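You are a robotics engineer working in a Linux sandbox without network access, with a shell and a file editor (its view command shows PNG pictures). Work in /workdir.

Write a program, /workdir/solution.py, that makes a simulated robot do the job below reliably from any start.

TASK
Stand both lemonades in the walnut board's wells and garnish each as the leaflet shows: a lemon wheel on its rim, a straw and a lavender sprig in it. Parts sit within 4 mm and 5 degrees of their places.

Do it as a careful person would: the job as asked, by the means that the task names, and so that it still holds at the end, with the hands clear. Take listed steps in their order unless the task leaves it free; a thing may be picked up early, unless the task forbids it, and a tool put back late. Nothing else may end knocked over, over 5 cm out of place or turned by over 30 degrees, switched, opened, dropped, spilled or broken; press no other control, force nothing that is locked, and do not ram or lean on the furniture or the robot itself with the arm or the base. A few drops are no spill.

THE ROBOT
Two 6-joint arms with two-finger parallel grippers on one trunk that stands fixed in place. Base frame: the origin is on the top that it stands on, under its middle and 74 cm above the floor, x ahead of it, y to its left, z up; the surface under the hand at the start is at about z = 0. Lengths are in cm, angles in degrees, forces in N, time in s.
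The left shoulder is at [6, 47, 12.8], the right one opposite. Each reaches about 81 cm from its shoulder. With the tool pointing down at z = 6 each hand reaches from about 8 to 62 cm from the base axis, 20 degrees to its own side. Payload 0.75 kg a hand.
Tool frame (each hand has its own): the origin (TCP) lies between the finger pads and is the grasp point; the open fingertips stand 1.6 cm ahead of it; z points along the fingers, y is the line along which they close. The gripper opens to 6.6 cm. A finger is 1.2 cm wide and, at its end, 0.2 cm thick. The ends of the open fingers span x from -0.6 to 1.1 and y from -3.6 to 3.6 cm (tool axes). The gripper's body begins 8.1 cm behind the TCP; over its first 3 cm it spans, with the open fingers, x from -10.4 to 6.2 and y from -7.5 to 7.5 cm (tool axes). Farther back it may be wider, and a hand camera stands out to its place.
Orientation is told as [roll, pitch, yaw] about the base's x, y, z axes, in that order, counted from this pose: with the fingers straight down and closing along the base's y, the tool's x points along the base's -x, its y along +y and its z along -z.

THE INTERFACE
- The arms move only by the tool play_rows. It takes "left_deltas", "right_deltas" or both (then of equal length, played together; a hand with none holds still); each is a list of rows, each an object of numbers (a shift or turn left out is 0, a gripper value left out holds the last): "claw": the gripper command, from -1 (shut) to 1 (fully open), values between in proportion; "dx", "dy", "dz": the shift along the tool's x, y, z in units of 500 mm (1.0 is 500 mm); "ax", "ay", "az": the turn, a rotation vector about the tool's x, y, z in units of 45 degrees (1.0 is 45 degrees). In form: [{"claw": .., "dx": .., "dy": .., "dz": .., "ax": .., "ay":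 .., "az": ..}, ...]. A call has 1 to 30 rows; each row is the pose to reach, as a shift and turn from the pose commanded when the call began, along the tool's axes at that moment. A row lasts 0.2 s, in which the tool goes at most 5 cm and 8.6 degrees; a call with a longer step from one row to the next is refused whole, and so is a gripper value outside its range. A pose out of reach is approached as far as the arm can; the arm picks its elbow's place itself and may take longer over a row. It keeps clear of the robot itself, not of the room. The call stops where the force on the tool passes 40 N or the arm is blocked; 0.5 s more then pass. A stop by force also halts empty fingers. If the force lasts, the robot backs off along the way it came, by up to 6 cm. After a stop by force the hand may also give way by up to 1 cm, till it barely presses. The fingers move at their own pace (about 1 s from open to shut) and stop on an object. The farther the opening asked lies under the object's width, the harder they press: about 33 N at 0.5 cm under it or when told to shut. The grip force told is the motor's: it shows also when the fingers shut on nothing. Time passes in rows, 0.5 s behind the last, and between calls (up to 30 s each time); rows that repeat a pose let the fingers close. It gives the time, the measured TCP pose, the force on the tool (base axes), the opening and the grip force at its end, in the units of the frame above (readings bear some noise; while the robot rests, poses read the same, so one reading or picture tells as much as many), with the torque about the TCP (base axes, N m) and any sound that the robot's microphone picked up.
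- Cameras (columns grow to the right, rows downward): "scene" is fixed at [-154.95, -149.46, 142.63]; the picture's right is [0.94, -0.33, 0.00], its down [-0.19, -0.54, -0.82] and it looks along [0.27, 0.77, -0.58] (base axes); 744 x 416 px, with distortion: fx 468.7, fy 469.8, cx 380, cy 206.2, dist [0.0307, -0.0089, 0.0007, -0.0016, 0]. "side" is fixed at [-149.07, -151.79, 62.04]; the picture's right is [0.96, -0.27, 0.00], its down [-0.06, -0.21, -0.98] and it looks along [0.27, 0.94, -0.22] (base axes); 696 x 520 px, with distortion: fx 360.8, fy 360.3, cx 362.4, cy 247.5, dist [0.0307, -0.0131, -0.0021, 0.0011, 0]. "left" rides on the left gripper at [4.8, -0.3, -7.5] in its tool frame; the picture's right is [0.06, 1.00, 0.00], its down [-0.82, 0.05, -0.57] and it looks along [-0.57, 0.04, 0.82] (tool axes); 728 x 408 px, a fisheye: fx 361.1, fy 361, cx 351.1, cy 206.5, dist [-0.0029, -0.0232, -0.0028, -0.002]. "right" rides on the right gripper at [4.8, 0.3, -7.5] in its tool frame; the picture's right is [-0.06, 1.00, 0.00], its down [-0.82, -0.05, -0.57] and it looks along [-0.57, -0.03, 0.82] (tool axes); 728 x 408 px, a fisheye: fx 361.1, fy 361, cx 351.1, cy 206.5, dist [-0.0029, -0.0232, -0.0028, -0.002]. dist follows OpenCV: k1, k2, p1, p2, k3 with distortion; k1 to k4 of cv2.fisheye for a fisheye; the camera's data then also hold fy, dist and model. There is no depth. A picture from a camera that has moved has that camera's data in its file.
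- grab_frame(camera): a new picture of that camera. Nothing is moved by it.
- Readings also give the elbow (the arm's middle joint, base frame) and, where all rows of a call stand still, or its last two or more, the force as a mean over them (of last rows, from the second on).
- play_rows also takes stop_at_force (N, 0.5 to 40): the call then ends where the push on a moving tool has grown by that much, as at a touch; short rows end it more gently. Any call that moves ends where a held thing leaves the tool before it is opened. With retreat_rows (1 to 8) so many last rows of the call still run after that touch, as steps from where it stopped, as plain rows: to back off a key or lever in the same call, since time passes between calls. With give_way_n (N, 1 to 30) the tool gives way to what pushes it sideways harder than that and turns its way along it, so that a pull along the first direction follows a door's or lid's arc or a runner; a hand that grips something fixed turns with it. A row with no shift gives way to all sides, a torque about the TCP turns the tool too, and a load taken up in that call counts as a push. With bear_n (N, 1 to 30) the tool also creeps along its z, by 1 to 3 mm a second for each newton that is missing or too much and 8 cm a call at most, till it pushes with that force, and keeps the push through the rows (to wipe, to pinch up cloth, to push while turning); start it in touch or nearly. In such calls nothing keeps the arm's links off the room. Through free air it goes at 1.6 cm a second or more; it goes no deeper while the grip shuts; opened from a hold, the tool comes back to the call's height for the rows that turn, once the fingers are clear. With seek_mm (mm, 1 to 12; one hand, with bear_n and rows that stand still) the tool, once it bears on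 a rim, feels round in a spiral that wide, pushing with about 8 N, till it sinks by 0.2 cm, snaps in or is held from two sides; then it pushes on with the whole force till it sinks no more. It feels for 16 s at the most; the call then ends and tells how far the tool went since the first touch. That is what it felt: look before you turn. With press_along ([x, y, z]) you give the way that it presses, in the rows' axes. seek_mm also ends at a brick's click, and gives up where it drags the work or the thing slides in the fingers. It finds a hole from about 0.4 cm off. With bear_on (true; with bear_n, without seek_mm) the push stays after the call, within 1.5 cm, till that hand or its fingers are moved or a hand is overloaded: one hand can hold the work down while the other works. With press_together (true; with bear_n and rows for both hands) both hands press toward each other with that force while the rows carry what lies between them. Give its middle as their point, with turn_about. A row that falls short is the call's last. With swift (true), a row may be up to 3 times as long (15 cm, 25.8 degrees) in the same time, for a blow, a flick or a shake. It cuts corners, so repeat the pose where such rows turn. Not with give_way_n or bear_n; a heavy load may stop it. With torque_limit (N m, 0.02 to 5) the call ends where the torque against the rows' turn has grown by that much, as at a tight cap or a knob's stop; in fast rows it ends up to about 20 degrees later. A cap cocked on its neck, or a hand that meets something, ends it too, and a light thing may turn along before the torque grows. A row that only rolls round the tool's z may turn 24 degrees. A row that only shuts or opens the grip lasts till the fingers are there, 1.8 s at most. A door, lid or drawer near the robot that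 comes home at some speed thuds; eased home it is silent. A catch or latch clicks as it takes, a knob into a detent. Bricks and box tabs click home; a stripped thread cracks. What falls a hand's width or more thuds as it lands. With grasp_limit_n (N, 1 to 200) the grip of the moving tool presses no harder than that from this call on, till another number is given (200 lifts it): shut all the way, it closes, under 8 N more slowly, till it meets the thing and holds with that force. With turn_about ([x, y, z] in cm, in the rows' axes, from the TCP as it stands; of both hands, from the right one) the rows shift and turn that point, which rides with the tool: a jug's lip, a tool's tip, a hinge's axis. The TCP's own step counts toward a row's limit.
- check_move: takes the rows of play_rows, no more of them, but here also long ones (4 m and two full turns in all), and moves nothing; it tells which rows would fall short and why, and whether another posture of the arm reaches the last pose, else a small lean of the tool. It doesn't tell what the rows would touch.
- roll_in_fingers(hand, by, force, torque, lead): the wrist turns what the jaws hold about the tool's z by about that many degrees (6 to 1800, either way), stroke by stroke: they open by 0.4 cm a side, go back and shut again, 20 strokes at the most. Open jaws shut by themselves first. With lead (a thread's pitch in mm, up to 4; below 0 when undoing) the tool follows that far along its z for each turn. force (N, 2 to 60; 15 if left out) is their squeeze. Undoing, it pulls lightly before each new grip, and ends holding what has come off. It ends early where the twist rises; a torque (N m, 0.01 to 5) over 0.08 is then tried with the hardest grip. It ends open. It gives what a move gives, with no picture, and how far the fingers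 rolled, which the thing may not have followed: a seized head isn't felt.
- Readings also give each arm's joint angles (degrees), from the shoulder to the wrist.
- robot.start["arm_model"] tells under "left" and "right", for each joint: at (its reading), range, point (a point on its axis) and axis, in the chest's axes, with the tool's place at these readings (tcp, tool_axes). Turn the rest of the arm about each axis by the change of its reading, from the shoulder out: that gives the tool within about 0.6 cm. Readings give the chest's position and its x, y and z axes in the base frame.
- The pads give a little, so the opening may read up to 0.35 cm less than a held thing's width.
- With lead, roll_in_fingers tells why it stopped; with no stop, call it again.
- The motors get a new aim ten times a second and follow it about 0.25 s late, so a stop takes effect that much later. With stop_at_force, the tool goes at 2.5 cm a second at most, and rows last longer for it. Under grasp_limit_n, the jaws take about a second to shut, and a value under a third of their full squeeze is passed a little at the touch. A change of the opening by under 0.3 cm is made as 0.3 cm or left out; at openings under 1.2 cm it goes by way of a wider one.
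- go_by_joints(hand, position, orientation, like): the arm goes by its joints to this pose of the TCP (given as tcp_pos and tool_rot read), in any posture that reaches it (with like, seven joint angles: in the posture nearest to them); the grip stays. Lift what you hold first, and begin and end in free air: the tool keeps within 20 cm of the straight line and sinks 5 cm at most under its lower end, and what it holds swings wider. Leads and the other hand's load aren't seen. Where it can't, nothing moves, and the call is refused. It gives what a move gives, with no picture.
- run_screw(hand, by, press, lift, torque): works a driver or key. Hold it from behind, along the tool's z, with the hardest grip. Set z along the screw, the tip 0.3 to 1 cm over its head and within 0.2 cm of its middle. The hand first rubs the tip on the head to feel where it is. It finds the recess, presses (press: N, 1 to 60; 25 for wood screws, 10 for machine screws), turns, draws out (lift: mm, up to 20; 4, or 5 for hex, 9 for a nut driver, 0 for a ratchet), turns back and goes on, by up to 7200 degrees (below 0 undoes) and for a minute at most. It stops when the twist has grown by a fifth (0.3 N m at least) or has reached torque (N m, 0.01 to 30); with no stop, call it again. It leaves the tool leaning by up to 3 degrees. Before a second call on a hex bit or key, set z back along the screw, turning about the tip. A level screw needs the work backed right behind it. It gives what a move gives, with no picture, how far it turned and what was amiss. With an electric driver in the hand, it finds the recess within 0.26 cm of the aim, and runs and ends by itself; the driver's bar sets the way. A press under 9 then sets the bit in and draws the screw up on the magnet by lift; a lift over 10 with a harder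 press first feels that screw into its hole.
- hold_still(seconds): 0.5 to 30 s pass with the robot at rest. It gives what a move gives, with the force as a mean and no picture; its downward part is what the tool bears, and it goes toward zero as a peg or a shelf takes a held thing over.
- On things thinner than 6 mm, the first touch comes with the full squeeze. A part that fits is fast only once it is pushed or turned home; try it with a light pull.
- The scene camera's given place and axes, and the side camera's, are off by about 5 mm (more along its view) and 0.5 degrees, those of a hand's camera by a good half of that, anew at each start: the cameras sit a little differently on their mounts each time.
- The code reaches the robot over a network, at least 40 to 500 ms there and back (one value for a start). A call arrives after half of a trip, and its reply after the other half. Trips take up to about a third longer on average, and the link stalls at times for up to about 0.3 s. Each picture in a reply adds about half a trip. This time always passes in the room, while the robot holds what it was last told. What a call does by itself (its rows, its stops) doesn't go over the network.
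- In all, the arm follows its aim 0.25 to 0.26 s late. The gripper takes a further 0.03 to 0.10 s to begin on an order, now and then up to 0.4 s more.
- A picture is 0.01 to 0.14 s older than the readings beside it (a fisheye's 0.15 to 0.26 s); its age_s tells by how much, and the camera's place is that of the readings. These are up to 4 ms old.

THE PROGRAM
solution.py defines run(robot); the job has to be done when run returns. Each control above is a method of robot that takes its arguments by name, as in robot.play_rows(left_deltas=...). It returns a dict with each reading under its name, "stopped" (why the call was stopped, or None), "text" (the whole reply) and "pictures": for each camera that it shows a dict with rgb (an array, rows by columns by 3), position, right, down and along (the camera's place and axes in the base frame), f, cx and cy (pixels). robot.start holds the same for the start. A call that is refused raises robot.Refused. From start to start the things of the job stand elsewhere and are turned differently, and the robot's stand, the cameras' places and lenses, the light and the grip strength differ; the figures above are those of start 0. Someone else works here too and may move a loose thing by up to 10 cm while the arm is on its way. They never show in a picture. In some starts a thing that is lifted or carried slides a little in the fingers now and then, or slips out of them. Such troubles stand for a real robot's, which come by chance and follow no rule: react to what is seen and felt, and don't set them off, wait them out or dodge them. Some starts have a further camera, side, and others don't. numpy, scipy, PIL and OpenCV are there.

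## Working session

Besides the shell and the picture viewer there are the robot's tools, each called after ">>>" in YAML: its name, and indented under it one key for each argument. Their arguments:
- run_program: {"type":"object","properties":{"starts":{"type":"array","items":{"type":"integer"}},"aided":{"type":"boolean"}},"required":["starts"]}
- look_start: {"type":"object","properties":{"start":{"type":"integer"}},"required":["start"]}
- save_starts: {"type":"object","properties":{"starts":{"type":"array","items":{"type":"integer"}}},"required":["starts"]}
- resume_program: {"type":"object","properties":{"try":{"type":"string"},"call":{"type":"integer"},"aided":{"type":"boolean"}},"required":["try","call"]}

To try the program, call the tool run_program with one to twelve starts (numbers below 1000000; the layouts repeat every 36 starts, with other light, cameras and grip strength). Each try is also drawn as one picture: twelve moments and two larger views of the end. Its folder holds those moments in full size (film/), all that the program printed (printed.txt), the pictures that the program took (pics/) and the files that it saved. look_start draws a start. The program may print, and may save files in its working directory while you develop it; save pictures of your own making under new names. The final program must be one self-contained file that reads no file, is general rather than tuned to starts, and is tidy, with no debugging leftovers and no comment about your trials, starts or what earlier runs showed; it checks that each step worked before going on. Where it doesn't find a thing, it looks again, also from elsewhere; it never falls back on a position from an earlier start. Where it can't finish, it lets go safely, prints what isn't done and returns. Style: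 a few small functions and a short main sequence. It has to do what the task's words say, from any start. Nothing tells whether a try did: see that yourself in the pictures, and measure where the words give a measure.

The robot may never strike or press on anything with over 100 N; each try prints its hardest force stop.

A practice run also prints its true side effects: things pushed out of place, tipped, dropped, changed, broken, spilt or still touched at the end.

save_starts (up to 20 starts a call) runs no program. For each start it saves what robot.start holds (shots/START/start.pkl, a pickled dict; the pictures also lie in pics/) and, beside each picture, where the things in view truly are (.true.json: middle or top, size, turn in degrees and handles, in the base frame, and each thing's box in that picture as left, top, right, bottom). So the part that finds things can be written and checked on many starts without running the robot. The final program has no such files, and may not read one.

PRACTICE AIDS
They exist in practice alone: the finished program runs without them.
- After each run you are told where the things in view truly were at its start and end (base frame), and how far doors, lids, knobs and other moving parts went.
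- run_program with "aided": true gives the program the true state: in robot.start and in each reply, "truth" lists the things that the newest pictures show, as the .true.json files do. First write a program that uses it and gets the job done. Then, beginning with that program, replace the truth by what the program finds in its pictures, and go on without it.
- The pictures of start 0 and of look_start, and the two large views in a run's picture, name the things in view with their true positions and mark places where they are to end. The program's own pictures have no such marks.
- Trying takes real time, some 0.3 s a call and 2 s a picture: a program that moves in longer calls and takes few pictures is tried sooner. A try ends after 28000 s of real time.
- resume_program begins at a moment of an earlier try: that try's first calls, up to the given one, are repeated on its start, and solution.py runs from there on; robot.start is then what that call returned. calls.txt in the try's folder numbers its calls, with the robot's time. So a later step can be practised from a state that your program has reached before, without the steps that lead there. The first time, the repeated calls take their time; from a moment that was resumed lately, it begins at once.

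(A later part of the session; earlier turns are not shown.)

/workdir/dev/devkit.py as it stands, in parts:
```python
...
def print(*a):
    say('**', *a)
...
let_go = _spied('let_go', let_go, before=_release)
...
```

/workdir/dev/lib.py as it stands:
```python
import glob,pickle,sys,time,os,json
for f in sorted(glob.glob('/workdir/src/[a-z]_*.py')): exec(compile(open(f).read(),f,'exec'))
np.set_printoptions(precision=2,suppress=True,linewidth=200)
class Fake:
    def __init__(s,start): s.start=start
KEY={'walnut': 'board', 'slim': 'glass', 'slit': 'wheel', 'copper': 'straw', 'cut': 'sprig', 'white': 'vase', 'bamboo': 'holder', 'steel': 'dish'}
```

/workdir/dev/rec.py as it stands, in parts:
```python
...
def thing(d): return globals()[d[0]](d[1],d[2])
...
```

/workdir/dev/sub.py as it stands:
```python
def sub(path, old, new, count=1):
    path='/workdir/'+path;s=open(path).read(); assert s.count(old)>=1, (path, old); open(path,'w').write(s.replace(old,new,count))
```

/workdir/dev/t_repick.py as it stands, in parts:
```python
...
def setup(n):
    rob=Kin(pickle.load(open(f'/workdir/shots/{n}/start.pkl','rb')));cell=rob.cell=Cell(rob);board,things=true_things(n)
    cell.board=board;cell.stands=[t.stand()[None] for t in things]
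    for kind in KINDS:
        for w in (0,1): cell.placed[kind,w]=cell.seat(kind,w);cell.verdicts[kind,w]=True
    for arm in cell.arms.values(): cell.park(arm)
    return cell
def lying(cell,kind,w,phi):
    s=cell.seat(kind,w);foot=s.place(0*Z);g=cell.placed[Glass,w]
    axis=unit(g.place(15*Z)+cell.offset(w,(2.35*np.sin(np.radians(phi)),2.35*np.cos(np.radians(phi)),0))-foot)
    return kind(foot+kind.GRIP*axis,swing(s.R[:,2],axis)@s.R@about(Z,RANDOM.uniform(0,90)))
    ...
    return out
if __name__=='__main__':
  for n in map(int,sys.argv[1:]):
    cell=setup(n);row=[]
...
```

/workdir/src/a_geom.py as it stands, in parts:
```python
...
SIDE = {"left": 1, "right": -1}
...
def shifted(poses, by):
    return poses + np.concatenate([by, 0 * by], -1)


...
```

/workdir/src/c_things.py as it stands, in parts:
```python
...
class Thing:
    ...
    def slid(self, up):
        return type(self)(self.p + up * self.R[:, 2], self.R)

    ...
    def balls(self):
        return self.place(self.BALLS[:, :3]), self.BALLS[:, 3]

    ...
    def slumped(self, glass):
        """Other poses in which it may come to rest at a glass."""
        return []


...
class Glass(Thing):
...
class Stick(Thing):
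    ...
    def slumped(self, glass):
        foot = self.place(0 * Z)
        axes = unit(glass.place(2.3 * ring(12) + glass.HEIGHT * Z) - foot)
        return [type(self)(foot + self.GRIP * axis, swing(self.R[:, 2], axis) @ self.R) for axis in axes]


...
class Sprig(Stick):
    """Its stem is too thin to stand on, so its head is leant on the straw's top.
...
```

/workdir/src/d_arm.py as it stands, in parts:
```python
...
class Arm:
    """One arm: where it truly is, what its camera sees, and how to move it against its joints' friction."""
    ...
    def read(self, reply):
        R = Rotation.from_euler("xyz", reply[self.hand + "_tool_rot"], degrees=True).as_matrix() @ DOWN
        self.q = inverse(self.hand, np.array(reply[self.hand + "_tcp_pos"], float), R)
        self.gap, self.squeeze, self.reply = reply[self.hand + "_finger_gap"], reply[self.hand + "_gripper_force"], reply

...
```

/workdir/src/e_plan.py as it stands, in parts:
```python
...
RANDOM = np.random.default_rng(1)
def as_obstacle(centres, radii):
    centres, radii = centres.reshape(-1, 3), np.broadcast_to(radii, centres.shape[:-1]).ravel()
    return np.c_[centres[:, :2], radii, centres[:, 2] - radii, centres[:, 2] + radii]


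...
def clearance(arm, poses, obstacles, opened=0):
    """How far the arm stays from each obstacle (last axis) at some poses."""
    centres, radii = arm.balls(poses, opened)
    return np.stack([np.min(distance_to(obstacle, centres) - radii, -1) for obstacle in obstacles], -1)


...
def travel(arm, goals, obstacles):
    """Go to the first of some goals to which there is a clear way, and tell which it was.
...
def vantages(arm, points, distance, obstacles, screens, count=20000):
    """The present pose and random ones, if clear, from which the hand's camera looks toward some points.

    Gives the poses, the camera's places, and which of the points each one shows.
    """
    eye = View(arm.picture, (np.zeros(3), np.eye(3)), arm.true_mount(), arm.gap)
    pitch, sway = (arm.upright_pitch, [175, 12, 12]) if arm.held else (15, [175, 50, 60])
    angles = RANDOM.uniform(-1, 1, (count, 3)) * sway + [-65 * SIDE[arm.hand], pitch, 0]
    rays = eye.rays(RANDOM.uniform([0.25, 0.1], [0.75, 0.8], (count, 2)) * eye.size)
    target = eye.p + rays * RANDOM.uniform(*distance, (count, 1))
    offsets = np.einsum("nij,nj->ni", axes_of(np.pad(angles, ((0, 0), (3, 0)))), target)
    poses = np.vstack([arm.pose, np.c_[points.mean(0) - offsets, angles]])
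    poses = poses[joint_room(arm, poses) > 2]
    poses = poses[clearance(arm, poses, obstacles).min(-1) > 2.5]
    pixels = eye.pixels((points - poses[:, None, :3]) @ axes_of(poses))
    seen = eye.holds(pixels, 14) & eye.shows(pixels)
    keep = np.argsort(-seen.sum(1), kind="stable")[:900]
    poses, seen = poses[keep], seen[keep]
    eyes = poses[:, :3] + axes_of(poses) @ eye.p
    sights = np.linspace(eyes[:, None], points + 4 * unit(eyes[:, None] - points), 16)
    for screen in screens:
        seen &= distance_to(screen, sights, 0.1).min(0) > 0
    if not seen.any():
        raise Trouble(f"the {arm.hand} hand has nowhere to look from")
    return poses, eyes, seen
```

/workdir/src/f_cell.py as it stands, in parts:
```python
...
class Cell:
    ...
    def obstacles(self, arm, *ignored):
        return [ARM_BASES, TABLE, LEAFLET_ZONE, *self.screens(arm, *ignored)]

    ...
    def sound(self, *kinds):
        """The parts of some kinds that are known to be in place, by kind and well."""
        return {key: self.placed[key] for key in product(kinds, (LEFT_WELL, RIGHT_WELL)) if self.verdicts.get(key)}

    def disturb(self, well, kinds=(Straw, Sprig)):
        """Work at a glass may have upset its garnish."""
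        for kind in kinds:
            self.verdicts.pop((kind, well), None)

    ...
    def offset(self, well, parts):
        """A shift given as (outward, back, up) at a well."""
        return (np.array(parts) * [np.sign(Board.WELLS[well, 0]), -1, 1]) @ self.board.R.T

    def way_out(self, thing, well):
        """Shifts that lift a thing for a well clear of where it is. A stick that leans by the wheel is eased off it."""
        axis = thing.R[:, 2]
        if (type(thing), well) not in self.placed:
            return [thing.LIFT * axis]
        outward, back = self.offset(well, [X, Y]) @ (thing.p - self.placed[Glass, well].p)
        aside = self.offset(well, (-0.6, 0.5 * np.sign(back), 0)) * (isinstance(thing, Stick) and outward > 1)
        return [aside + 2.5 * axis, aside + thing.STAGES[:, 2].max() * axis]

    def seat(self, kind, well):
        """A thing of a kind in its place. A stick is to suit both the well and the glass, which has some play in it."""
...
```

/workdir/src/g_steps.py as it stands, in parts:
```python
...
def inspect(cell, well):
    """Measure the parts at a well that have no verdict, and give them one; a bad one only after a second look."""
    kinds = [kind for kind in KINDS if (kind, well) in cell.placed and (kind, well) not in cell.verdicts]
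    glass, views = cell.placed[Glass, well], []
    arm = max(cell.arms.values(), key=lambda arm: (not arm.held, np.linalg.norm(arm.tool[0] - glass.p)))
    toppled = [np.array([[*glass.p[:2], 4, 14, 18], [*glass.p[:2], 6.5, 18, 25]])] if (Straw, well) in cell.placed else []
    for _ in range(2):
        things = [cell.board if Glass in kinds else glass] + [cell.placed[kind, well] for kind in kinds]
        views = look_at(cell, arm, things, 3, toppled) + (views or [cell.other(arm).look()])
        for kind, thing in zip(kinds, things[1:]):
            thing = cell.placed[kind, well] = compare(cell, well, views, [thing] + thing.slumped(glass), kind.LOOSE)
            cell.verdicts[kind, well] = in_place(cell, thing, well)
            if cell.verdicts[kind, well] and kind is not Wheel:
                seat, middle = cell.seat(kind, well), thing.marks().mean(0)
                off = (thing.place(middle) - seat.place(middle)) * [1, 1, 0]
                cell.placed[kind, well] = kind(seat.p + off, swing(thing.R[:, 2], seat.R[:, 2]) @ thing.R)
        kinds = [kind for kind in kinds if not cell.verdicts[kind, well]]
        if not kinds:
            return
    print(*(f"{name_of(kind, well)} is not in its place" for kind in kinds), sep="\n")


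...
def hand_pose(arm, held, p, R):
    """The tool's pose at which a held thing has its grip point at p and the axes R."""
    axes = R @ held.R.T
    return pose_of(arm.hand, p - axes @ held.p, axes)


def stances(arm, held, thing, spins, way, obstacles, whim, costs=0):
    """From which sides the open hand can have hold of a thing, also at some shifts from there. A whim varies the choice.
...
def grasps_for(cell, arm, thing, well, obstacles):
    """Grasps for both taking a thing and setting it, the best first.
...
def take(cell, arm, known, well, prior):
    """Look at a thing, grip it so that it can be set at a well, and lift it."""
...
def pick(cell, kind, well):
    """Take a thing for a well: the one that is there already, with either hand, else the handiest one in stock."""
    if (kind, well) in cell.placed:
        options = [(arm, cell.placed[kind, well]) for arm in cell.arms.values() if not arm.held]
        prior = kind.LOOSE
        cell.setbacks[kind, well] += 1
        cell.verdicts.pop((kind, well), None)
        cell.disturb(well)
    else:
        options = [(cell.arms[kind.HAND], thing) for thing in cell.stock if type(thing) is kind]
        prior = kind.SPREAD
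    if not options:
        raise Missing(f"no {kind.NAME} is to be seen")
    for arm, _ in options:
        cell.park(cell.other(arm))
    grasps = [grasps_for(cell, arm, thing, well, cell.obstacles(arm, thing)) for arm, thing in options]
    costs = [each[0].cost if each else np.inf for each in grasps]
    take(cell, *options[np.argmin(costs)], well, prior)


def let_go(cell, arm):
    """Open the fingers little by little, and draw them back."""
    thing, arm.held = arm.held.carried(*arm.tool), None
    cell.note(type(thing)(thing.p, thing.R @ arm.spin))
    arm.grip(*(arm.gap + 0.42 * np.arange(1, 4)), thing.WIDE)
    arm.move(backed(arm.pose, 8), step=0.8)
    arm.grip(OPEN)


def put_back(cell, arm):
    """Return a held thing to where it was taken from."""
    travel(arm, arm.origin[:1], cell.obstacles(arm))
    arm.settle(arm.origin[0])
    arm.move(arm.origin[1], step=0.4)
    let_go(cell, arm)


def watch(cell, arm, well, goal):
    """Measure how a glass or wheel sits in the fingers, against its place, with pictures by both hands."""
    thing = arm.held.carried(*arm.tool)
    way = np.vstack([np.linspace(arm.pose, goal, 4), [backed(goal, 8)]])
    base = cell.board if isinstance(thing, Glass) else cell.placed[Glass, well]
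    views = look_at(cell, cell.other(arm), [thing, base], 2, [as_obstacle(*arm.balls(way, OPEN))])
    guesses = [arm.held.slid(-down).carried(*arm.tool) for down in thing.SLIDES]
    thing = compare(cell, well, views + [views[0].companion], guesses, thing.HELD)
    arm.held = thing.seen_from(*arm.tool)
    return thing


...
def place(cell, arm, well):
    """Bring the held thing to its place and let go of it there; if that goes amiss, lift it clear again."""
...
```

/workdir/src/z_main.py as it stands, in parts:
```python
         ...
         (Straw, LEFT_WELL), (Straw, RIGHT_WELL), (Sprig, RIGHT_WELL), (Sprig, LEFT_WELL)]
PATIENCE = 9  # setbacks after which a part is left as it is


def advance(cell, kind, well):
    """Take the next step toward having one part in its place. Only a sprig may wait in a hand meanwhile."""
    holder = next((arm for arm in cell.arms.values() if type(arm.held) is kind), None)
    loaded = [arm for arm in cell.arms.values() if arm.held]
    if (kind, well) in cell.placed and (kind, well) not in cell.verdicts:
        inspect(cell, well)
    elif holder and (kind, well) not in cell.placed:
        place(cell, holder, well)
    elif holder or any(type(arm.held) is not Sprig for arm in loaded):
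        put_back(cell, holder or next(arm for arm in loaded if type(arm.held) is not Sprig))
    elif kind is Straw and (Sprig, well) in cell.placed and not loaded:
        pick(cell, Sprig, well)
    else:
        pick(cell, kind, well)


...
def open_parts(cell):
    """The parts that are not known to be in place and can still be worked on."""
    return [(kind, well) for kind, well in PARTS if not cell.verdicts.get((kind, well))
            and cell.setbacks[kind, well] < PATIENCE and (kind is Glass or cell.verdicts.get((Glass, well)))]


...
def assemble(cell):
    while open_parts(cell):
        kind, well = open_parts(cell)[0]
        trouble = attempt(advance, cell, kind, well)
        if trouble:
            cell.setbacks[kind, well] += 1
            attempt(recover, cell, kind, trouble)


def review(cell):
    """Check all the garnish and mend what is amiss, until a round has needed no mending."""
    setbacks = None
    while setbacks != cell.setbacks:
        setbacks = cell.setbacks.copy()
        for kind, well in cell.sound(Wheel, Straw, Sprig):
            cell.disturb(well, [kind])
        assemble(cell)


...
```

```bash
cd /workdir; ls -t dev | head -30; for f in lab9 lab10 lab11; do echo "== $f"; head -50 dev/$f.py | cut -c1-220; done; sed -n 80,140p dev/devkit.py | cut -c1-260
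```

```text
t_repick.py
t_when.py
jolt.py
j.sh
mkjolt.py
peek.py
pick.py
rel.py
t_spin.py
t_spin2.py
r102.txt
devkit.py
smoke.py
pairs.py
t_sep2.py
t_sep.py
events.py
b5.sh
bench5.py
signed.py
r93.txt
lab11.py
mklab.py
bench4.py
offline.py
zoomw.py
tol.py
bench3.py
bench2.py
heads.py
== lab9


def _stances(arm, held, thing, spins, way, obstacles, whim=0, _old=stances):
    if spins is not Sprig.SIDES: return _old(arm, held, thing, spins, way, obstacles, whim)
    out = []
    for dev in (0, 8, 16, 24, 32, 40, 48):
        out += [(c + 0.3 * dev, t) for c, t in _old(arm, held, thing, np.array([270 + dev, 270 - dev]), way, obstacles, whim)]
    return sorted(out, key=lambda x: x[0])[:3]
stances = _stances
Sprig.DROP = 0.2


def across(held, view):
    cells = grid((-1.5, -1.3), (1.5, 1.3), 0.02)
    points = held.place(19.3 * Z) + cells[..., :1] * Y + cells[..., 1:] * held.R[:, 2]
    px = view.pixels(view.tool[0] + points @ view.tool[1].T)
    w = view.at('bloom', px).mean(1); w = np.maximum(w - 0.15, 0)
    pts = held.place(16.9 * Z) + cells[..., :1] * Y + 0.4 * cells[..., 1:] * held.R[:, 2]
    c = view.at('copper', view.pixels(view.tool[0] + pts @ view.tool[1].T)).mean(1) > 0.4
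    return w @ cells[:, 0, 0] / w.sum(), (cells[c, 0, 0].min() + cells[c, 0, 0].max()) / 2 if c.any() else np.nan


def lab(cell):
    arm = cell.arms['left']; well = LAB_WELL
    pick(cell, Sprig, well)
    def experiment(cell, arm):
        held, t = arm.held, arm.held.carried(*arm.tool); p0, R0 = arm.tool; pose0 = arm.pose
        reach = cell.placed[Straw, well].place(20 * Z) - t.place(0 * Z)
        say('dev', wrap(arm.pose[3] - bearing(reach)), 'pose', arm.pose, 'lean', np.degrees(t.R[:2, 2]))
        REC.append(dict(tag='cage', views=[], held=_td(held), log=[]));log = REC[-1]['log']
        arm.held = None
        def see(text):
            v = arm.look(); a, s = across(held, v); c = (arm.tool[0] - p0) @ R0[:, 1]; T = true_one('Sprig', t.place(11 * Z)); S = true_one('Straw', t.place(11 * Z))
            log.append(dict(_vd(v), text=text, t=CTX['t']))
            say(f'{text:8s} gap {arm.gap:.2f} N {arm.reply["left_gripper_force"]:.1f} hand {c:5.2f} head {a:5.2f} abs {a + c:5.2f} straw {s + c:5.2f} | {T["centre"]} t{T["tilt"]} y{T["yaw"]} | {S["centre"]} t{S["tilt"]}'
            return T['tilt']
        see('held')
        arm.grip(1.35); see('first'); arm.call('hold_still', seconds=3); see('later')
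        arm.grip(1.75); see('open'); arm.call('hold_still', seconds=3); see('later')
        for c in (0.06, 0.12, 0.18, 0.24, 0.3, 0.2, 0.1, 0, -0.06, -0.12, -0.18, -0.24, -0.3, -0.2, -0.1, 0):
            arm.grip(1.35)
            arm.settle(shifted(pose0, c * R0[:, 1]), 0.04, tries=3, step=0.3); see('snug')
            arm.grip(1.75); see('open'); arm.call('hold_still', seconds=3)
            if see('later') > 6: break
        arm.held = held
    globals()['let_go'] = experiment
    place(cell, arm, well)
LAB_WELL = 0
== lab10


def assemble(cell):
    def raw(arm, gaps, force=None):
        rows = [{"claw": float(np.clip(2 * g / OPEN - 1, -1, 1))} for g in gaps]
        arm.read(arm.call("play_rows", **{arm.hand + "_deltas": rows}, **({"grasp_limit_n": force} if force else {})))
        return '%.2f/%.1f%s' % (arm.gap, arm.squeeze, '!' if arm.reply['stopped'] else '')
    def wait(arm, s=0.5):
        arm.read(arm.call('hold_still', seconds=s)); return '%.2f/%.1f' % (arm.gap, arm.squeeze)
    def series(arm, kind, schemes, reps):
        home = arm.pose; up = unit(np.array(CTX['fit'].things[0].R[:, 2]))
        for rep in range(reps):
            for start, cmd, limit in schemes:
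                raw(arm, [start] * 2, 200); a = raw(arm, [cmd] * 8, limit); say('GRIP', kind.__name__, start, cmd, limit, a, wait(arm, 1))
            raw(arm, [3] * 2, 200)
            arm.move(backed(shifted(home, RANDOM.uniform(-.3, .3) * up), RANDOM.uniform(-.15, .15)), step=.5)
    class Done(Exception): pass
    old = Arm.grip
    S = [(3, 0, 1), (3, 0, 1.5), (3, 0, 2), (2.9, 0, 1), (2.9, 0, 2), (2.8, 0, 2), (1.75, 0, 1), (1.75, 0, 2), (3, .75, 200), (3, .68, 200), (1.75, .75, 200), (3, .75, 8), (3, .75, 15)]
    W = [(3, 0, 1.5), (3, 0, 3), (3, 0, 4), (3, 0, 5), (3.1, 0, 3), (2.9, 0, 3)]
    for kind, schemes, reps in ((Sprig, S, 6), (Wheel, W, 4)):
        arm = cell.arms[kind.HAND]
        def grip(s, *gaps, force=None):
            if not force: return old(s, *gaps)
            series(s, kind, schemes, reps); s.move(backed(s.pose, 8), step=.8); raise Done
        Arm.grip = grip
        for well in (0, 1): cell.placed[Glass, well] = cell.seat(Glass, well)
        try: pick(cell, kind, 0)
        except Done: pass
        Arm.grip = old
    cell.placed.clear(); assemble.__code__ = (lambda cell: None).__code__
== lab11


def lab(cell):
    for kind in KINDS:
        for well in (0, 1):
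            cell.placed[kind, well] = cell.seat(kind, well); cell.verdicts[kind, well] = True
    for rep in range(3):
      for well in (0, 1):
        glass = cell.placed[Glass, well]
        arm = max(cell.arms.values(), key=lambda arm: np.linalg.norm(arm.tool[0] - glass.p)) if rep != 1 else min(cell.arms.values(), key=lambda arm: np.linalg.norm(arm.tool[0] - glass.p))
        cell.park(cell.other(arm))
        toppled = [np.array([[*glass.p[:2], 4, 14, 18], [*glass.p[:2], 6.5, 18, 25]])]
        seat = cell.seat(Wheel, well); cell.verdicts.pop((Wheel, well))
        side = look_at(cell, arm, [glass, seat], 3, toppled) + [cell.other(arm).look()]
        top = look_at(cell, arm, [cell.board, seat], 1, toppled, slant=0)
        out = []
        for views in (side, side + top, top):
            for yaw in (0.8, 4, 10):
                t = compare(cell, well, views, [seat], spread(0.6, (0.8, 0.8, yaw)))
                out.append('%.1f' % wrap(bearing(t.R[:, 0]) - bearing(seat.R[:, 0]), 0, 180))
            out.append(str((t.place(0 * Z) - cell.seat(Wheel, well).place(0 * Z)) @ seat.R) + ' |')
        print(well, arm.hand, 'top slant %.0f dist %.0f' % (angle_between(top[0].p - seat.p, Z), np.linalg.norm(top[0].p - seat.p)), *out)
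        cell.verdicts[Wheel, well] = True
        cell.park(arm)
    fit = CTX['fit']; REC.append(dict(CTX['last'], raw=[_vd(v) for v in views], own=[_vd(v.companion) for v in views], stick=_td(stick), board=_td(cell.board), lags=[v.lag for v in views])); sd = np.sqrt(np.diag(fit.covariance))[6 * len(fit.views) + 2:][:3]
    say(f'  plumb #{len(REC) - 1}', vs_truth(r, views) if r else '', 'coarse', np.degrees(stick.R[:2, 2]), 'fine', np.degrees(fit.things[0].R[:2, 2]), 'sd', sd, 'q', '/'.join('%d:%d' % x for x in zip(fit.hits[:, 0], fit.shown[:, 0])), fit.hits[:, 1:].T.tolist(
plumb = _spied('plumb', plumb, after=_plumb)
in_place = _spied('in_place', in_place, after=lambda r, cell, t, w: say('  in_place', type(t).__name__, w, 'YES' if r else 'NO', (t.place(t.marks().mean(0)) - cell.seat(type(t), w).place(t.marks().mean(0))) @ cell.board.R))
def _truth_of(t, k):
    T = [x for x in PICS[k]['truth'] or [] if KEY.get(x['name'].split()[0]) == type(t).__name__]; g = gauge()
    if not T or not g: return ''
    m = t.place(MID[type(t).__name__] * Z); x = min(T, key=lambda x: np.linalg.norm(g[1] @ x['centre'] + g[2] - m))
    return f"believed-true {m - g[1] @ x['centre'] - g[2]} true z {x['centre'][2]} tilt {x['tilt']}"
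def _release(cell, arm):
    t = arm.held.carried(*arm.tool); REC.append(dict(tag='release', views=[], thing=_td(t), k=len(PICS) - 1, q=arm.q, tool=arm.tool, hand=arm.hand, call=CTX['n'], placed={(k.__name__, w): _td(x) for (k, w), x in cell.placed.items()}, gap=arm.gap, N=arm.reply[a
    say('  RELEASE', type(t).__name__, arm.hand, 'lean', np.degrees(t.R[:2, 2]), _truth_of(t, -1))
risk_of = _spied('risk', risk_of, after=lambda r, *a: CTX.setdefault('risks', []).append(round(float(r), 1)))
stand_in = _spied('stand_in', stand_in, before=lambda *a: CTX.update(risks=[]), after=lambda *a: say('  risks', CTX['risks']))
def _drift(r, held, h, a, b):
    if abs(h - held.GRIP + 2.2) < .01:
        y = unit(a.tool[1][:, 1] * [1, 1, 0]); t = held.carried(*b.tool); REC.append(dict(tag='drift', views=[_vd(a), _vd(b)], held=_td(held), call=CTX['n'], gauge=gauge(), placed={(k.__name__, w): _td(x) for (k, w), x in CTX['cell'].placed.items()}))
        say('  BALANCE', r, 'moved %.2f' % (r[0] + (b.tool[0] - a.tool[0]) @ y), 'gaps', a.gap, b.gap, 'pics', a.picture['k'], b.picture['k'], _truth_of(t, -2), '|', _truth_of(t, -1))
drift = _spied('drift', drift, after=_drift)
let_go = _spied('let_go', let_go, before=_release)
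_grip = Arm.grip
def _spy_grip(s, *gaps, **k):
    _grip(s, *gaps, **k)
    if k or len(gaps) > 2: say('  grip', 0 if k else gaps[-1], _state(s), 'N', s.reply[s.hand + '_gripper_force'])
Arm.grip = _spy_grip
_settle = Arm.settle
def _spy_settle(s, goal, *a, **k):
    n = CTX['n']; r = _settle(s, goal, *a, **k); p, R = s.tool
    say('   settle', CTX['n'] - n, p - goal[:3], turned_by(R @ axes_of(goal).T), 'F', s.reply[s.hand + '_ft_force']); return r
Arm.settle = _spy_settle
_Cell_init = Cell.__init__
def _spy_init(s, robot): _Cell_init(s, robot); CTX['cell'] = s
Cell.__init__ = _spy_init
_run = run
if "lab" in globals(): _run = lambda robot: lab(restore(robot))
def run(robot):
    t0 = time.time(); c0 = time.process_time()
    try:
        _run(Spy(robot)); say('JOB END')
        if 'extra' in globals(): extra(CTX['cell'])
    except Exception: say(traceback.format_exc()); builtins.print('CRASH', OUT[-1][-400:])
    say('real %.0f s cpu %.0f' % (time.time() - t0, time.process_time() - c0))
    pickle.dump(dict(rec=REC, pics=PICS, ready=CTX.get('ready')), open('rec.pkl', 'wb'))
def _snap(cell):
    L = lambda t: (type(t).__name__, t.p.tolist(), t.R.tolist())
    return dict(board=L(cell.board), stock=[L(t) for t in cell.stock], stands=[s.tolist() for s in cell.stands], placed={(k.__name__, w): L(t) for (k, w), t in cell.placed.items()},
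                arms={h: (a.calibration.tolist(), [m.tolist() for m in a.mount], [m.tolist() for m in a.given_mount], a.slack.tolist(), a.held and L(a.held), a.origin and [o.tolist() for o in a.origin]) for h, a in cell.arms.items()},
                verdicts={(k.__name__, w): bool(v) for (k, w), v in cell.verdicts.items()}, setbacks={(k.__name__, w): v for (k, w), v in cell.setbacks.items()}, tboard=CTX.get('board'))
def snap(cell): open('snaps.txt', 'a').write(repr((CTX.get('n', 0), _snap(cell))) + '\n')
def restore(robot):
    T = lambda d: globals()[d[0]](np.array(d[1]), np.array(d[2]))
    CTX['n'], s = SNAP if 'SNAP' in globals() else SNAPS[min(SNAPS, key=lambda t: abs(t - robot.start['time_s']))]
    robot.start = dict(robot.start, pictures={h: robot.grab_frame(camera=h)['pictures'][h] for h in SIDE})
    cell = Cell(robot); cell.board = T(s['board']); cell.stock = [T(t) for t in s['stock']]; cell.stands = [np.array(x) for x in s['stands']]
    cell.placed = {(globals()[k], w): T(t) for (k, w), t in s['placed'].items()}; CTX['board'] = s['tboard']
    cell.verdicts = {(globals()[k], w): v for (k, w), v in s['verdicts'].items()}; cell.setbacks.update({(globals()[k], w): v for (k, w), v in s['setbacks'].items()})
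    for h, a in cell.arms.items():
        c, m, g, sl, held, o = s['arms'][h]; a.origin = o and tuple(map(np.array, o)); a.calibration, a.mount, a.given_mount, a.slack, a.held = np.array(c), tuple(map(np.array, m)), tuple(map(np.array, g)), np.array(sl), held and T(held)
    CTX['ready'] = dict(call=CTX['n'], board=_td(cell.board), stock=[], cal={h: (a.calibration, a.mount, a.given_mount) for h, a in cell.arms.items()})
    return cell
def true_one(name, near):
```

```bash
cd /workdir; cat dev/j.sh dev/mkjolt.py; cat dev/jolt.py | cut -c1-240; cat dev/offline.py | cut -c1-240; ls runs | tr '\n' ' ' | cut -c1-3000
```

```text
cd /workdir; (cat src/[a-f]_*.py; python3 dev/mkjolt.py $1; echo "$2"; cat dev/jolt.py) > solution.py; python3 -m py_compile solution.py; date
import pickle,sys
st=pickle.load(open(f'/tmp/cal_{sys.argv[1]}.pkl','rb'))
L=lambda x:[L(y) for y in x] if isinstance(x,tuple) else x.tolist()
print('STATE =',{k:L(v) for k,v in st.items()})
print('''
def revive(robot):
    robot.start = dict(robot.start, pictures={h: robot.grab_frame(camera=h)["pictures"][h] for h in SIDE})
    cell = Cell(robot); cell.board = Board(*map(np.array, STATE["board"]))
    for h, a in cell.arms.items(): a.calibration, a.mount = np.array(STATE[h][0]), tuple(map(np.array, STATE[h][1]))
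    return cell
def state(robot, tag):
    r = robot.grab_frame(camera="scene")
    T = sorted((t["name"].split()[0], round(t["centre"][1]), t["centre"], t["tilt"], t["yaw"]) for t in r["truth"] if t["name"].split()[0] in ("copper", "cut") and abs(t["centre"][1]) < 14)
    print(tag, *(f"{n[:3]} {c} {t} {y:.0f}" for n, _, c, t, y in T), sep=" | ")
''')
def run(robot):
    cell = revive(robot); L, R = cell.arms["left"], cell.arms["right"]
    for k in (Glass, Wheel):
        for w in (0, 1): cell.placed[k, w] = cell.seat(k, w)
    cell.placed[Straw, 0] = cell.seat(Straw, 0)
    z = R.pose
    for goal in GOALS:
        travel(L, [np.array(goal, float)], cell.obstacles(L) + [np.array([[19, 24, 3, 0, 24], [34, 31, 4, 0, 24.]])])
        robot.hold_still(seconds=8)
        R.move(shifted(z, -0.3 * Z)); R.move(shifted(z, -0.6 * Z)); low = R.pose[2] - z[2]; R.move(shifted(z, 0.3 * Z)); state(robot, f"{goal} down {low:.2f}")
"""Rebuild a calibrated Cell from the pictures of a plain run: cell, V = load(RUN); V(n, gap) -> View"""
exec(open('/workdir/dev/lib.py').read())
def load(run):
    n=run.split('start')[1];cell=Cell(Fake(pickle.load(open(f'/workdir/shots/{n}/start.pkl','rb'))))
    files={int(f.split('/')[-1].split('_')[0]):f for f in glob.glob(f'/workdir/runs/{run}/pics/*.png') if '/000_' not in f}
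    def V(k,gap=OPEN):
        f=files[k];arm=cell.arms[f[:-4].split('_')[-1]];d=json.load(open(f[:-3]+'json'));d['rgb']=cv2.imread(f)[...,::-1].copy()
        A=Rotation.from_matrix(np.array([d['right'],d['down'],d['along']]).T).as_matrix();R=A@arm.given_mount[1].T
        v=arm.view_of(d,inverse(arm.hand,np.array(d['position'])-R@arm.given_mount[0],R),gap);v.k,v.arm=k,arm;return v
    cache=f'/tmp/cal_{run}.pkl'
    if os.path.exists(cache): state=pickle.load(open(cache,'rb'))
    else:
        sightings=[];views={h:[] for h in cell.arms}
        for k in sorted(files):
            v=V(k);arm=v.arm
            if len(sightings)>=18: break
            s=sight_board(v,([cell.board]+spot_board(v,1)) if views[arm.hand] else spot_board(v));views[arm.hand].append(v)
            if s:
                sightings.append((arm,v.q,s[1]));fit_mount(arm,views[arm.hand]);cell.board=calibrate(list(cell.arms.values()),sightings,cell.board or s[0])
        state=dict(board=(cell.board.p,cell.board.R),**{h:(a.calibration,a.mount) for h,a in cell.arms.items()});pickle.dump(state,open(cache,'wb'))
    cell.board=Board(*state['board'])
    for h,a in cell.arms.items(): a.calibration,a.mount=state[h]
    V.keys=sorted(files)
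    return cell,V
003_start28 004_start0 005_start12 005_start19 005_start2 005_start24 005_start28 005_start6 006_start6 007_start15 008_start3 009_start3 010_start3 011_start3 012_start3 013_start3 014_start3 015_start0 015_start3 016_start0 017_start0 017_start12 017_start3 017_start6 018_start0 019_start0 019_start3 020_start0 020_start3 021_start0 021_start1 021_start2 021_start3 021_start4 021_start5 021_start7 021_start8 022_start0 022_start2 023_start0 024_start0 024_start3 024_start4 024_start8 025_start0 025_start2 025_start4 025_start8 026_start0 026_start10 026_start11 026_start2 026_start3 026_start4 026_start8 026_start9 027_start3 028_start1 028_start13 028_start14 028_start16 028_start17 028_start18 028_start20 028_start21 028_start4 028_start5 029_start1 030_start1 030_start15 030_start22 030_start23 030_start25 030_start26 030_start27 030_start29 030_start30 030_start31 030_start32 030_start33 031_start29 032_start29 033_start29 034_start29 035_start29 036_start29 037_start29 038_start29 039_start29 040_start29 041_start29 042_start29 043_start1 043_start11 043_start15 043_start2 043_start20 043_start26 043_start31 043_start32 043_start34 043_start35 043_start5 043_start8 044_start11 045_start1 045_start15 045_start19 045_start20 045_start26 045_start30 045_start31 045_start32 045_start34 045_start5 045_start7 045_start8 046_start30 046_start8 047_start20 047_start30 048_start36 048_start39 048_start40 048_start42 048_start45 048_start46 048_start48 048_start49 048_start50 048_start52 048_start53 048_start54 049_start40 050_start40 051_start40 052_start40 053_start40 054_start40 055_start40 056_start40 057_start40 058_start40 059_start40 060_start40 061_start40 062_start40 063_start40 064_start40 065_start40 066_start40 067_start40 068_start40 069_start40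 070_start40 071_start40 072_start40 073_start48 074_start48 075_start48 076_start48 077_start48 078_start48 079_start48 080_start48 081_start48 082_start48 083_start48 084_start48 085_start38 085_start47 085_start57 085_start58 085_start59 085_start60 085_start61 085_start63 085_start64 085_start65 085_start69 085_start71 087_start48 088_start48 089_start48 090_start48 091_start65 093_start37 093_start41 093_start43 093_start44 093_start51 093_start55 093_start56 093_start62 093_start66 093_start67 093_start68 093_start70 094_start55 095_start55 096_start55 097_start55 098_start55 099_start55 100_start55 102_start72 102_start74 102_start75 102_start76 102_start78 102_start81 103_start72 104_start72 105_start72 106_start72 107_start72 108_start72 109_start72 110_start72 111_start72 112_start72 113_start72 114_start82 114_start83 114_start84 114_start85 114_start86 114_start88 114_start89 114_start90 114_start93 114_start94 114_start95 114_start96 116_start88 117_start88 118_start88 119_start88 120_start88 121_start88 122_start88 123_start88 124_start88 125_start88 126_start88 127_start88 
```

```bash
cd /workdir; cat > /tmp/ed1.py <<'EOF'
exec(open('dev/sub.py').read())
sub('src/z_main.py','''PATIENCE = 9  # setbacks after which a part is left as it is


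def advance(cell, kind, well):
    """Take the next step toward having one part in its place. Only a sprig may wait in a hand meanwhile."""
    holder = next((arm for arm in cell.arms.values() if type(arm.held) is kind), None)
    loaded = [arm for arm in cell.arms.values() if arm.held]
    if (kind, well) in cell.placed and (kind, well) not in cell.verdicts:
        inspect(cell, well)
    elif holder and (kind, well) not in cell.placed:
        place(cell, holder, well)
    elif holder or any(type(arm.held) is not Sprig for arm in loaded):
        put_back(cell, holder or next(arm for arm in loaded if type(arm.held) is not Sprig))
    elif kind is Straw and (Sprig, well) in cell.placed and not loaded:
        pick(cell, Sprig, well)
    else:
        pick(cell, kind, well)
''','''SUPPORTS = {Wheel: Glass, Straw: Glass, Sprig: Straw}
PATIENCE = 14  # setbacks after which a part is left as it is


def advance(cell, kind, well):
    """Take the next step toward having one part in its place."""
    holder = next((arm for arm in cell.arms.values() if arm.held), None)
    if (kind, well) in cell.placed and (kind, well) not in cell.verdicts:
        inspect(cell, well)
    elif holder and type(holder.held) is kind and (kind, well) not in cell.placed:
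        place(cell, holder, well)
    elif holder:
        put_back(cell, holder)
    elif kind is Straw and (Sprig, well) in cell.placed and hinders(cell, cell.placed[Sprig, well], well):
        cell.setbacks[kind, well] += 1
        lay_aside(cell, pick(cell, Sprig, well), well)
    else:
        pick(cell, kind, well)
''')
sub('src/z_main.py','''            and cell.setbacks[kind, well] < PATIENCE and (kind is Glass or cell.verdicts.get((Glass, well)))]''',
'''            and cell.setbacks[kind, well] < PATIENCE and (kind is Glass or cell.verdicts.get((SUPPORTS[kind], well)))]''')
sub('src/z_main.py','''    """Check all the garnish and mend what is amiss, until a round has needed no mending."""
    setbacks = None
    while setbacks != cell.setbacks:
        setbacks = cell.setbacks.copy()
        for kind, well in cell.sound(Wheel, Straw, Sprig):
            cell.disturb(well, [kind])
        assemble(cell)
''','''    """Check the wheels of finished glasses again and mend what is amiss, until a round has needed no mending."""
    setbacks = None
    while setbacks != cell.setbacks:
        setbacks = cell.setbacks.copy()
        for _, well in cell.sound(Sprig):
            cell.disturb(well, [Wheel])
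        assemble(cell)
''')
sub('src/g_steps.py','''    take(cell, *options[np.argmin(costs)], well, prior)
''','''    arm, thing = options[np.argmin(costs)]
    take(cell, arm, thing, well, prior)
    return arm
''')
sub('src/g_steps.py','''    """Take a thing for a well: the one that is there already, with either hand, else the handiest one in stock."""
    if (kind, well) in cell.placed:
        options = [(arm, cell.placed[kind, well]) for arm in cell.arms.values() if not arm.held]''','''    """Take a thing for a well: the one that is there already, with either hand, else the handiest one in stock."""
    if (kind, well) in cell.placed:
        options = [(arm, cell.placed[kind, well]) for arm in cell.arms.values()]''')
sub('src/g_steps.py','''def watch(cell, arm, well, goal):''','''def hinders(cell, sprig, well):
    """Whether a sprig in a glass is in the way of taking the straw there, or of standing it up."""
    straw = cell.placed.get((Straw, well), cell.seat(Straw, well))
    back = cell.offset(well, Y) @ (sprig.p - cell.placed[Glass, well].p)
    return back > -1 or np.linalg.norm((sprig.p - straw.p)[:2]) < 2.2


def lay_aside(cell, arm, well):
    """Lean the held sprig on the front of a glass's rim, where it leaves most room for the work on the straw."""
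    straw, lift, plans = cell.placed.get((Straw, well), cell.seat(Straw, well)), Sprig.STAGES[:, 2].max() * Z, []
    for rest in cell.seat(Sprig, well).slumped(cell.placed[Glass, well]):
        if not hinders(cell, rest, well) and not cell.by_wheel(rest, well):
            rest = rest.slid(Sprig.DROP)
            for grasp in grasps_for(cell, arm, straw, well, cell.obstacles(arm, straw) + [as_obstacle(*rest.balls())])[:1]:
                plans += [(grasp.cost + cost, hand_pose(arm, arm.held, turned.p, turned.R))
                          for cost, turned in stances(arm, arm.held, rest, Sprig.SPINS, [lift], cell.obstacles(arm), 0)]
    ways = [[shifted(pose, lift), pose] for _, pose in sorted(plans, key=lambda plan: plan[0])]
    arm.origin = ways[travel(arm, ways, cell.obstacles(arm))]
    put_back(cell, arm)


def watch(cell, arm, well, goal):''')
sub('src/f_cell.py','''    def way_out(self, thing, well):
        """Shifts that lift a thing for a well clear of where it is. A stick that leans by the wheel is eased off it."""
        axis = thing.R[:, 2]
        if (type(thing), well) not in self.placed:
            return [thing.LIFT * axis]
        outward, back = self.offset(well, [X, Y]) @ (thing.p - self.placed[Glass, well].p)
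        aside = self.offset(well, (-0.6, 0.5 * np.sign(back), 0)) * (isinstance(thing, Stick) and outward > 1)
        return [aside + 2.5 * axis, aside + thing.STAGES[:, 2].max() * axis]
''','''    def by_wheel(self, thing, well):
        """On which side of the wheel a stick in a glass leans: 1 at the back, -1 in front, 0 if it is not close to it."""
        outward, back = self.offset(well, [X, Y]) @ (thing.place(Glass.HEIGHT * Z) - self.placed[Glass, well].p)
        return np.sign(back) * (isinstance(thing, Stick) and outward > 1 and abs(back) < 1.5)

    def way_out(self, thing, well):
        """Shifts that lift a thing for a well clear of where it is. A stick that leans by the wheel is eased off it."""
        axis = thing.R[:, 2]
        if (type(thing), well) not in self.placed:
            return [thing.LIFT * axis]
        side = self.by_wheel(thing, well)
        aside = self.offset(well, (-0.45 * abs(side), 0.45 * side, 0))
        return [aside + 2.5 * axis, aside + thing.STAGES[:, 2].max() * axis]
''')
sub('src/g_steps.py','''        raise
    let_go(cell, arm)''','''        raise
    let_go(cell, arm)
    cell.disturb(1 - well)''')
sub('src/e_plan.py','''    pitch, sway = (arm.upright_pitch, [175, 12, 12]) if arm.held else (15, [175, 50, 60])
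    angles = RANDOM.uniform(-1, 1, (count, 3)) * sway + [-65 * SIDE[arm.hand], pitch, 0]
''','''    angles = RANDOM.uniform(-1, 1, (count, 3)) * [175, 50, 60] + [-65 * SIDE[arm.hand], 15, 0]
''')
EOF
python3 /tmp/ed1.py; cat dev/sub.py; sed -n 140,170p dev/devkit.py | cut -c1-260; cat src/a_geom.py | sed -n 1,172p
```

```text
def sub(path, old, new, count=1):
    path='/workdir/'+path;s=open(path).read(); assert s.count(old)>=1, (path, old); open(path,'w').write(s.replace(old,new,count))
def true_one(name, near):
    g = gauge(); T = [t for t in PICS[-1]['truth'] if KEY.get(t['name'].split()[0]) == name]
    t = min(T, key=lambda t: np.linalg.norm(g[1] @ t['centre'] + g[2] - near)); return dict(t, at=g[1] @ t['centre'] + g[2])
def scan(arm, pivot, probes=13):
    """The held stick's true direction in tool axes, from where the true tilt's rounding flips."""
    thing = arm.held.carried(*arm.tool); name = type(thing).__name__; foot = thing.place(pivot * Z); R0 = swing(thing.R[:, 2], Z) @ thing.R
    G = grid((-1.5, -1.5), (1.5, 1.5), .02).reshape(-1, 2); post = np.exp(-dot(G, G) / 2); D = turn(np.c_[-G[:, 1], G[:, 0], 0 * G[:, 0]]) @ Z
    Rt = R0 @ arm.held.R.T; D = D @ Rt
    for _ in range(probes):
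        mean = post @ G / post.sum(); C = (G - mean).T * post @ (G - mean) / post.sum(); u = np.linalg.eigh(C)[1][:, 1] * RANDOM.choice([-1, 1])
        lean = -mean + .5 * u; R = turn(np.r_[-lean[1], lean[0], 0]) @ R0
        arm.settle(hand_pose(arm, arm.held, foot + (thing.GRIP - pivot) * R[:, 2], R), .2, .12, 3, .3); arm.look()
        t = true_one(name, thing.place(11 * Z))['tilt']; tilt = angle_between(D @ arm.tool[1].T, Z)
        post = post * (.002 + 1 / (1 + np.exp(np.clip((np.abs(tilt - t) - .5) / .015, -50, 50))))
    mean = post @ G / post.sum(); say('SCAN: true lean when taken for upright', mean, 'sd', np.sqrt(post @ (G - mean) ** 2 / post.sum()))
    d = unit(post @ D); REC.append(dict(tag='scan', d=d, k=len(PICS), views=[])); return d
"""Two garnished lemonades on the walnut board.

Both arms first calibrate themselves on the board with their hand cameras. The left arm then
stands the glasses in the wells, the right arm sets the lemon wheels and the straws, and the left
arm adds the lavender. Every step is aimed by sight and checked afterwards; a part that is not in
its place is taken up and set again, by whichever arm gets at it best.

Lengths are in cm and angles in degrees. A pose is [x, y, z, yaw, pitch, tilt] of the TCP: the
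fingers point down, lean by pitch toward the heading yaw, and by tilt to its left.
"""
from collections import Counter
from copy import copy
from itertools import product
from types import SimpleNamespace

import cv2
import numpy as np
from scipy.ndimage import gaussian_filter, gaussian_filter1d, map_coordinates, maximum_filter1d
from scipy.optimize import least_squares
from scipy.spatial.transform import Rotation

X, Y, Z = np.eye(3)
DOWN = np.diag([-1.0, 1.0, -1.0])
SIDE = {"left": 1, "right": -1}
UPPER_ARM, FOREARM, HAND, KINK = 30.594, 30.0, 19.97, 11.31
JOINT_LOW = np.array([-170, -100, 16, -165, 22, -168])
JOINT_HIGH = np.array([170, 66, 165, 165, 122, 168])
OPEN = 6.6
FRICTION = np.array([0.17, 0.5, 0.5, 0.15, 0.13, 0.15])  # half of each joint's dead band


class Trouble(Exception):
    """A step cannot be done as planned."""


class Missing(Trouble):
    """A thing is not where it ought to be."""


class Slipped(Trouble):
    """A thing has left an arm's fingers."""

    def __init__(self, arm, thing):
        super().__init__(f"the {thing.NAME} has slipped out of the fingers")
        self.arm, self.thing = arm, thing


# ---------------------------------------------------------------- geometry

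def unit(v):
    return v / (np.linalg.norm(v, axis=-1, keepdims=True) + 1e-12)


def dot(a, b):
    return np.sum(a * b, -1)


def turn(vector):
    """Rotation matrices for rotation vectors in degrees."""
    return Rotation.from_rotvec(np.radians(vector)).as_matrix()


def turned_by(R):
    return np.degrees(Rotation.from_matrix(R).as_rotvec())


def about(axis, angle):
    """Rotation matrices for turns about a unit axis."""
    angle, K = np.radians(angle), np.cross(np.eye(3), axis)
    return np.eye(3) + np.multiply.outer(np.sin(angle), K) + np.multiply.outer(1 - np.cos(angle), K @ K)


def swing(a, b):
    """The least turn from one unit vector to another."""
    return turn(unit(np.cross(a, b)) * angle_between(a, b))


def angle_between(a, b):
    return np.degrees(np.arctan2(np.linalg.norm(np.cross(a, b), axis=-1), dot(a, b)))


def heading(angle):
    return about(Z, angle) @ X


def bearing(v):
    return np.degrees(np.arctan2(v[..., 1], v[..., 0]))


def wrap(angle, middle=0.0, period=360.0):
    return (angle - middle + period / 2) % period - period / 2 + middle


def ring(n):
    return heading(np.arange(n) * 360.0 / n)


def axes_of(pose):
    """The tool's axes at a pose, as columns."""
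    return about(Z, pose[..., 3]) @ about(Y, -pose[..., 4]) @ about(X, pose[..., 5]) @ DOWN


def pose_of(hand, p, R):
    yaw, pitch, tilt = Rotation.from_matrix(R @ DOWN).as_euler("ZYX", degrees=True).T
    return np.concatenate([p, np.stack([wrap(yaw, -65 * SIDE[hand]), -pitch, tilt], -1)], -1)


def shifted(poses, by):
    return poses + np.concatenate([by, 0 * by], -1)


def backed(poses, distance):
    """Poses drawn back along the fingers."""
    return shifted(poses, -distance * axes_of(poses)[..., 2])


def shoulder(hand):
    return np.array([6.0, 47.0 * SIDE[hand], 12.8])


def forward(hand, q):
    """TCP, tool axes, elbow and wrist for joint angles."""
    s, (q1, q2, q3, q4, q5, q6) = SIDE[hand], np.moveaxis(q, -1, 0)
    waist = about(Z, -s * q1)
    elbow = shoulder(hand) + UPPER_ARM * (waist @ about(Y, q2 + KINK))[..., 2]
    fore = waist @ about(Y, q2 + q3)
    wrist = elbow + FOREARM * fore[..., 2]
    R = fore @ about(Z, -s * q4) @ about(Y, q5) @ about(Z, -s * q6)
    return wrist + HAND * R[..., 2], R, elbow, wrist


def inverse(hand, p, R):
    """Joint angles for a TCP and tool axes; out of reach, the elbow comes out past its limit."""
    s, w = SIDE[hand], p - HAND * R[..., 2] - shoulder(hand)
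    d = np.linalg.norm(w, axis=-1)
    lean = np.degrees(np.arccos(w[..., 2] / d))
    up, down = (np.degrees(np.arccos(np.clip((a * a + d * d - b * b) / (2 * a * d), -1, 1)))
                for a, b in ((UPPER_ARM, FOREARM), (FOREARM, UPPER_ARM)))
    fore = about(Z, bearing(w)) @ about(Y, lean + down)
    W = np.swapaxes(fore, -1, -2) @ R
    q4 = np.degrees(np.arctan2(W[..., 1, 2], W[..., 0, 2]))
    q5 = np.degrees(np.arccos(np.clip(W[..., 2, 2], -1, 1)))
    q6 = np.degrees(np.arctan2(W[..., 2, 1], -W[..., 2, 0]))
    return np.stack([-s * bearing(w), lean - up - KINK, up + down + KINK, -s * q4, q5, -s * q6], -1)


class Camera:
    """A fisheye picture and where it was taken from."""

    def __init__(self, picture, p, R):
        self.picture, self.p, self.R = picture, p, R
        self.focal = np.array([picture["f"], picture["fy"]])
        self.middle = np.array([picture["cx"], picture["cy"]])
        self.size = np.array(picture["rgb"].shape[1::-1])

    def stretch(self, angle):
        return np.polyval(np.r_[self.picture["dist"][::-1], 1], np.minimum(angle, 1.25) ** 2)

    def pixels(self, points):
        v = (points - self.p) @ self.R
        angle = np.arctan2(np.hypot(v[..., 0], v[..., 1]), v[..., 2])
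        return unit(v[..., :2]) * (angle * self.stretch(angle))[..., None] * self.focal + self.middle

    def rays(self, pixels):
        m = (pixels - self.middle) / self.focal
        angle = radius = np.linalg.norm(m, axis=-1, keepdims=True)
        for _ in range(8):
            angle = radius / self.stretch(angle)
        return np.concatenate([unit(m) * np.sin(angle), np.cos(angle)], -1) @ self.R.T

    def holds(self, pixels, margin=3):
        return np.all((pixels > margin) & (pixels < self.size - 1 - margin), -1)
```

```bash
cd /workdir; cat > /tmp/ed2.py <<'EOF'
exec(open('dev/sub.py').read())
sub('src/z_main.py','''    while open_parts(cell):
        kind, well = open_parts(cell)[0]
''','''    """Work on the open parts in their order, but first look at those that have no verdict."""
    while open_parts(cell):
        kind, well = max(open_parts(cell), key=cell.unjudged)
''')
sub('src/z_main.py','''    if (kind, well) in cell.placed and (kind, well) not in cell.verdicts:
        inspect''','''    if cell.unjudged((kind, well)):
        inspect''')
sub('src/g_steps.py','''if (kind, well) in cell.placed and (kind, well) not in cell.verdicts]''','''if cell.unjudged((kind, well))]''')
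sub('src/f_cell.py','''    def disturb(self, well''','''    def unjudged(self, part):
        return part in self.placed and part not in self.verdicts

    def disturb(self, well''')
EOF
python3 /tmp/ed2.py
cat > dev/t_mend.py <<'EOF'
exec(open('/workdir/dev/t_repick.py').read().split("if __name__=='__main__':\n  for")[0])
def mend(n,w,ps,pp):
    G=globals();cell=setup(n);log=[];low=[9,'']
    G.update(sight=lambda v,t,p:t,compare=lambda c,w,v,g,p:g[0],survey=lambda *a:None,plumb=lambda c,v,s:s,crept=lambda h,*a:h,drift=lambda *a:(0,0),search=lambda *a:log.append('SEARCH'),print=lambda *a,**k:log.extend(x for x in map(str,a) if 'not in its' not in x))
    if ps is not None: cell.placed[Straw,w]=lying(cell,Straw,w,ps)
    cell.placed[Sprig,w]=lying(cell,Sprig,w,pp);cell.disturb(w)
    def play(s,poses):
        others=[as_obstacle(*x.balls()) for (k,at),x in cell.placed.items() if at!=w]
        c=clearance(s,poses,others).min()
        if c<low[0]: low[:]=c,log[-1] if log else ''
        play0(s,poses)
    def take(cell,arm,known,well,prior): log.append(f'{known.NAME[:3]}-{arm.hand[0]}');take0(cell,arm,known,well,prior)
    def put_back(cell,arm):
        put0(cell,arm);log.append('rest%s'%(cell.offset(w,[X,Y])@(cell.placed[Sprig,w].p-cell.placed[Glass,w].p)).round(1))
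    Arm.play=play;G.update(take=take,put_back=put_back)
    assemble(cell);Arm.play=play0
    __builtins__.print(n,w,ps,pp,'OK' if sum(map(bool,cell.verdicts.values()))==8 else 'FAIL','t %.0f'%cell.arms['left'].robot.t,'low %.1f'%low[0],low[1],'|',*log[:14],flush=True)
play0,take0,put0=Arm.play,take,put_back
for n in map(int,sys.argv[1:]):
    rng=np.random.default_rng(n)
    for w in (0,1): mend(n,w,int(rng.uniform(-180,180) if rng.random()<.5 else rng.uniform(-70,70)),int(rng.uniform(-75,75)))
EOF
time (timeout 280 python3 dev/t_mend.py 16 17 21 1 > /tmp/a.txt 2>&1 & timeout 280 python3 dev/t_mend.py 0 3 8 10 > /tmp/b.txt 2>&1; wait); cat /tmp/a.txt /tmp/b.txt | cut -c1-330
```

```text
16 0 -9 -60 OK t 456 low 2.5 rest[-1.4 -2.5] | lav-l rest[-1.4 -2.5] str-l lav-l
16 1 43 -71 OK t 468 low 2.5 str-r | lav-r rest[-1.4 -2.5] str-r lav-r
17 0 -47 8 OK t 524 low 2.6 str-l | lav-l rest[-1.4 -2.5] str-l lav-l
17 1 -102 -17 OK t 450 low 2.6 rest[ 2.2 -2.5] | lav-r rest[ 2.2 -2.5] str-r lav-r
21 0 14 31 OK t 450 low 2.5 lav-l | lav-l rest[-1.4 -2.5] str-l lav-l
21 1 47 72 OK t 505 low 2.6 lav-r | lav-r rest[-1.4 -2.5] str-r lav-r
1 0 63 -53 OK t 495 low 2.2 lav-r | lav-r rest[ 0.4 -3. ] str-l lav-r
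1 1 -26 -11 OK t 513 low 2.6 str-r | lav-r rest[-1.4 -2.5] str-r lav-r
0 0 -32 -68 OK t 465 low 2.5 str-l | lav-l rest[-1.4 -2.5] str-l lav-l
0 1 112 61 OK t 488 low 2.5  | lav-r rest[-1.4 -2.5] str-r lav-r
3 0 -94 45 OK t 459 low 2.6 str-l | lav-l rest[ 2.2 -2.5] str-l lav-l
3 1 -56 -10 OK t 468 low 2.2 lav-l | lav-r rest[-1.4 -2.5] str-r lav-l
8 0 175 -27 OK t 439 low 2.6 str-l | lav-l rest[-2.7 -1.2] str-l lav-r
8 1 51 -16 OK t 488 low 2.6 str-r | lav-r rest[-2.7 -1.2] str-r lav-r
10 0 -40 49 OK t 443 low 2.5 str-l | lav-l rest[-1.4 -2.5] str-l lav-l
10 1 4 -54 OK t 464 low 1.8 lav-l | lav-l rest[ 2.2 -2.5] str-r lav-l
real	3m57.786s
user	7m5.174s
sys	0m6.853s
```

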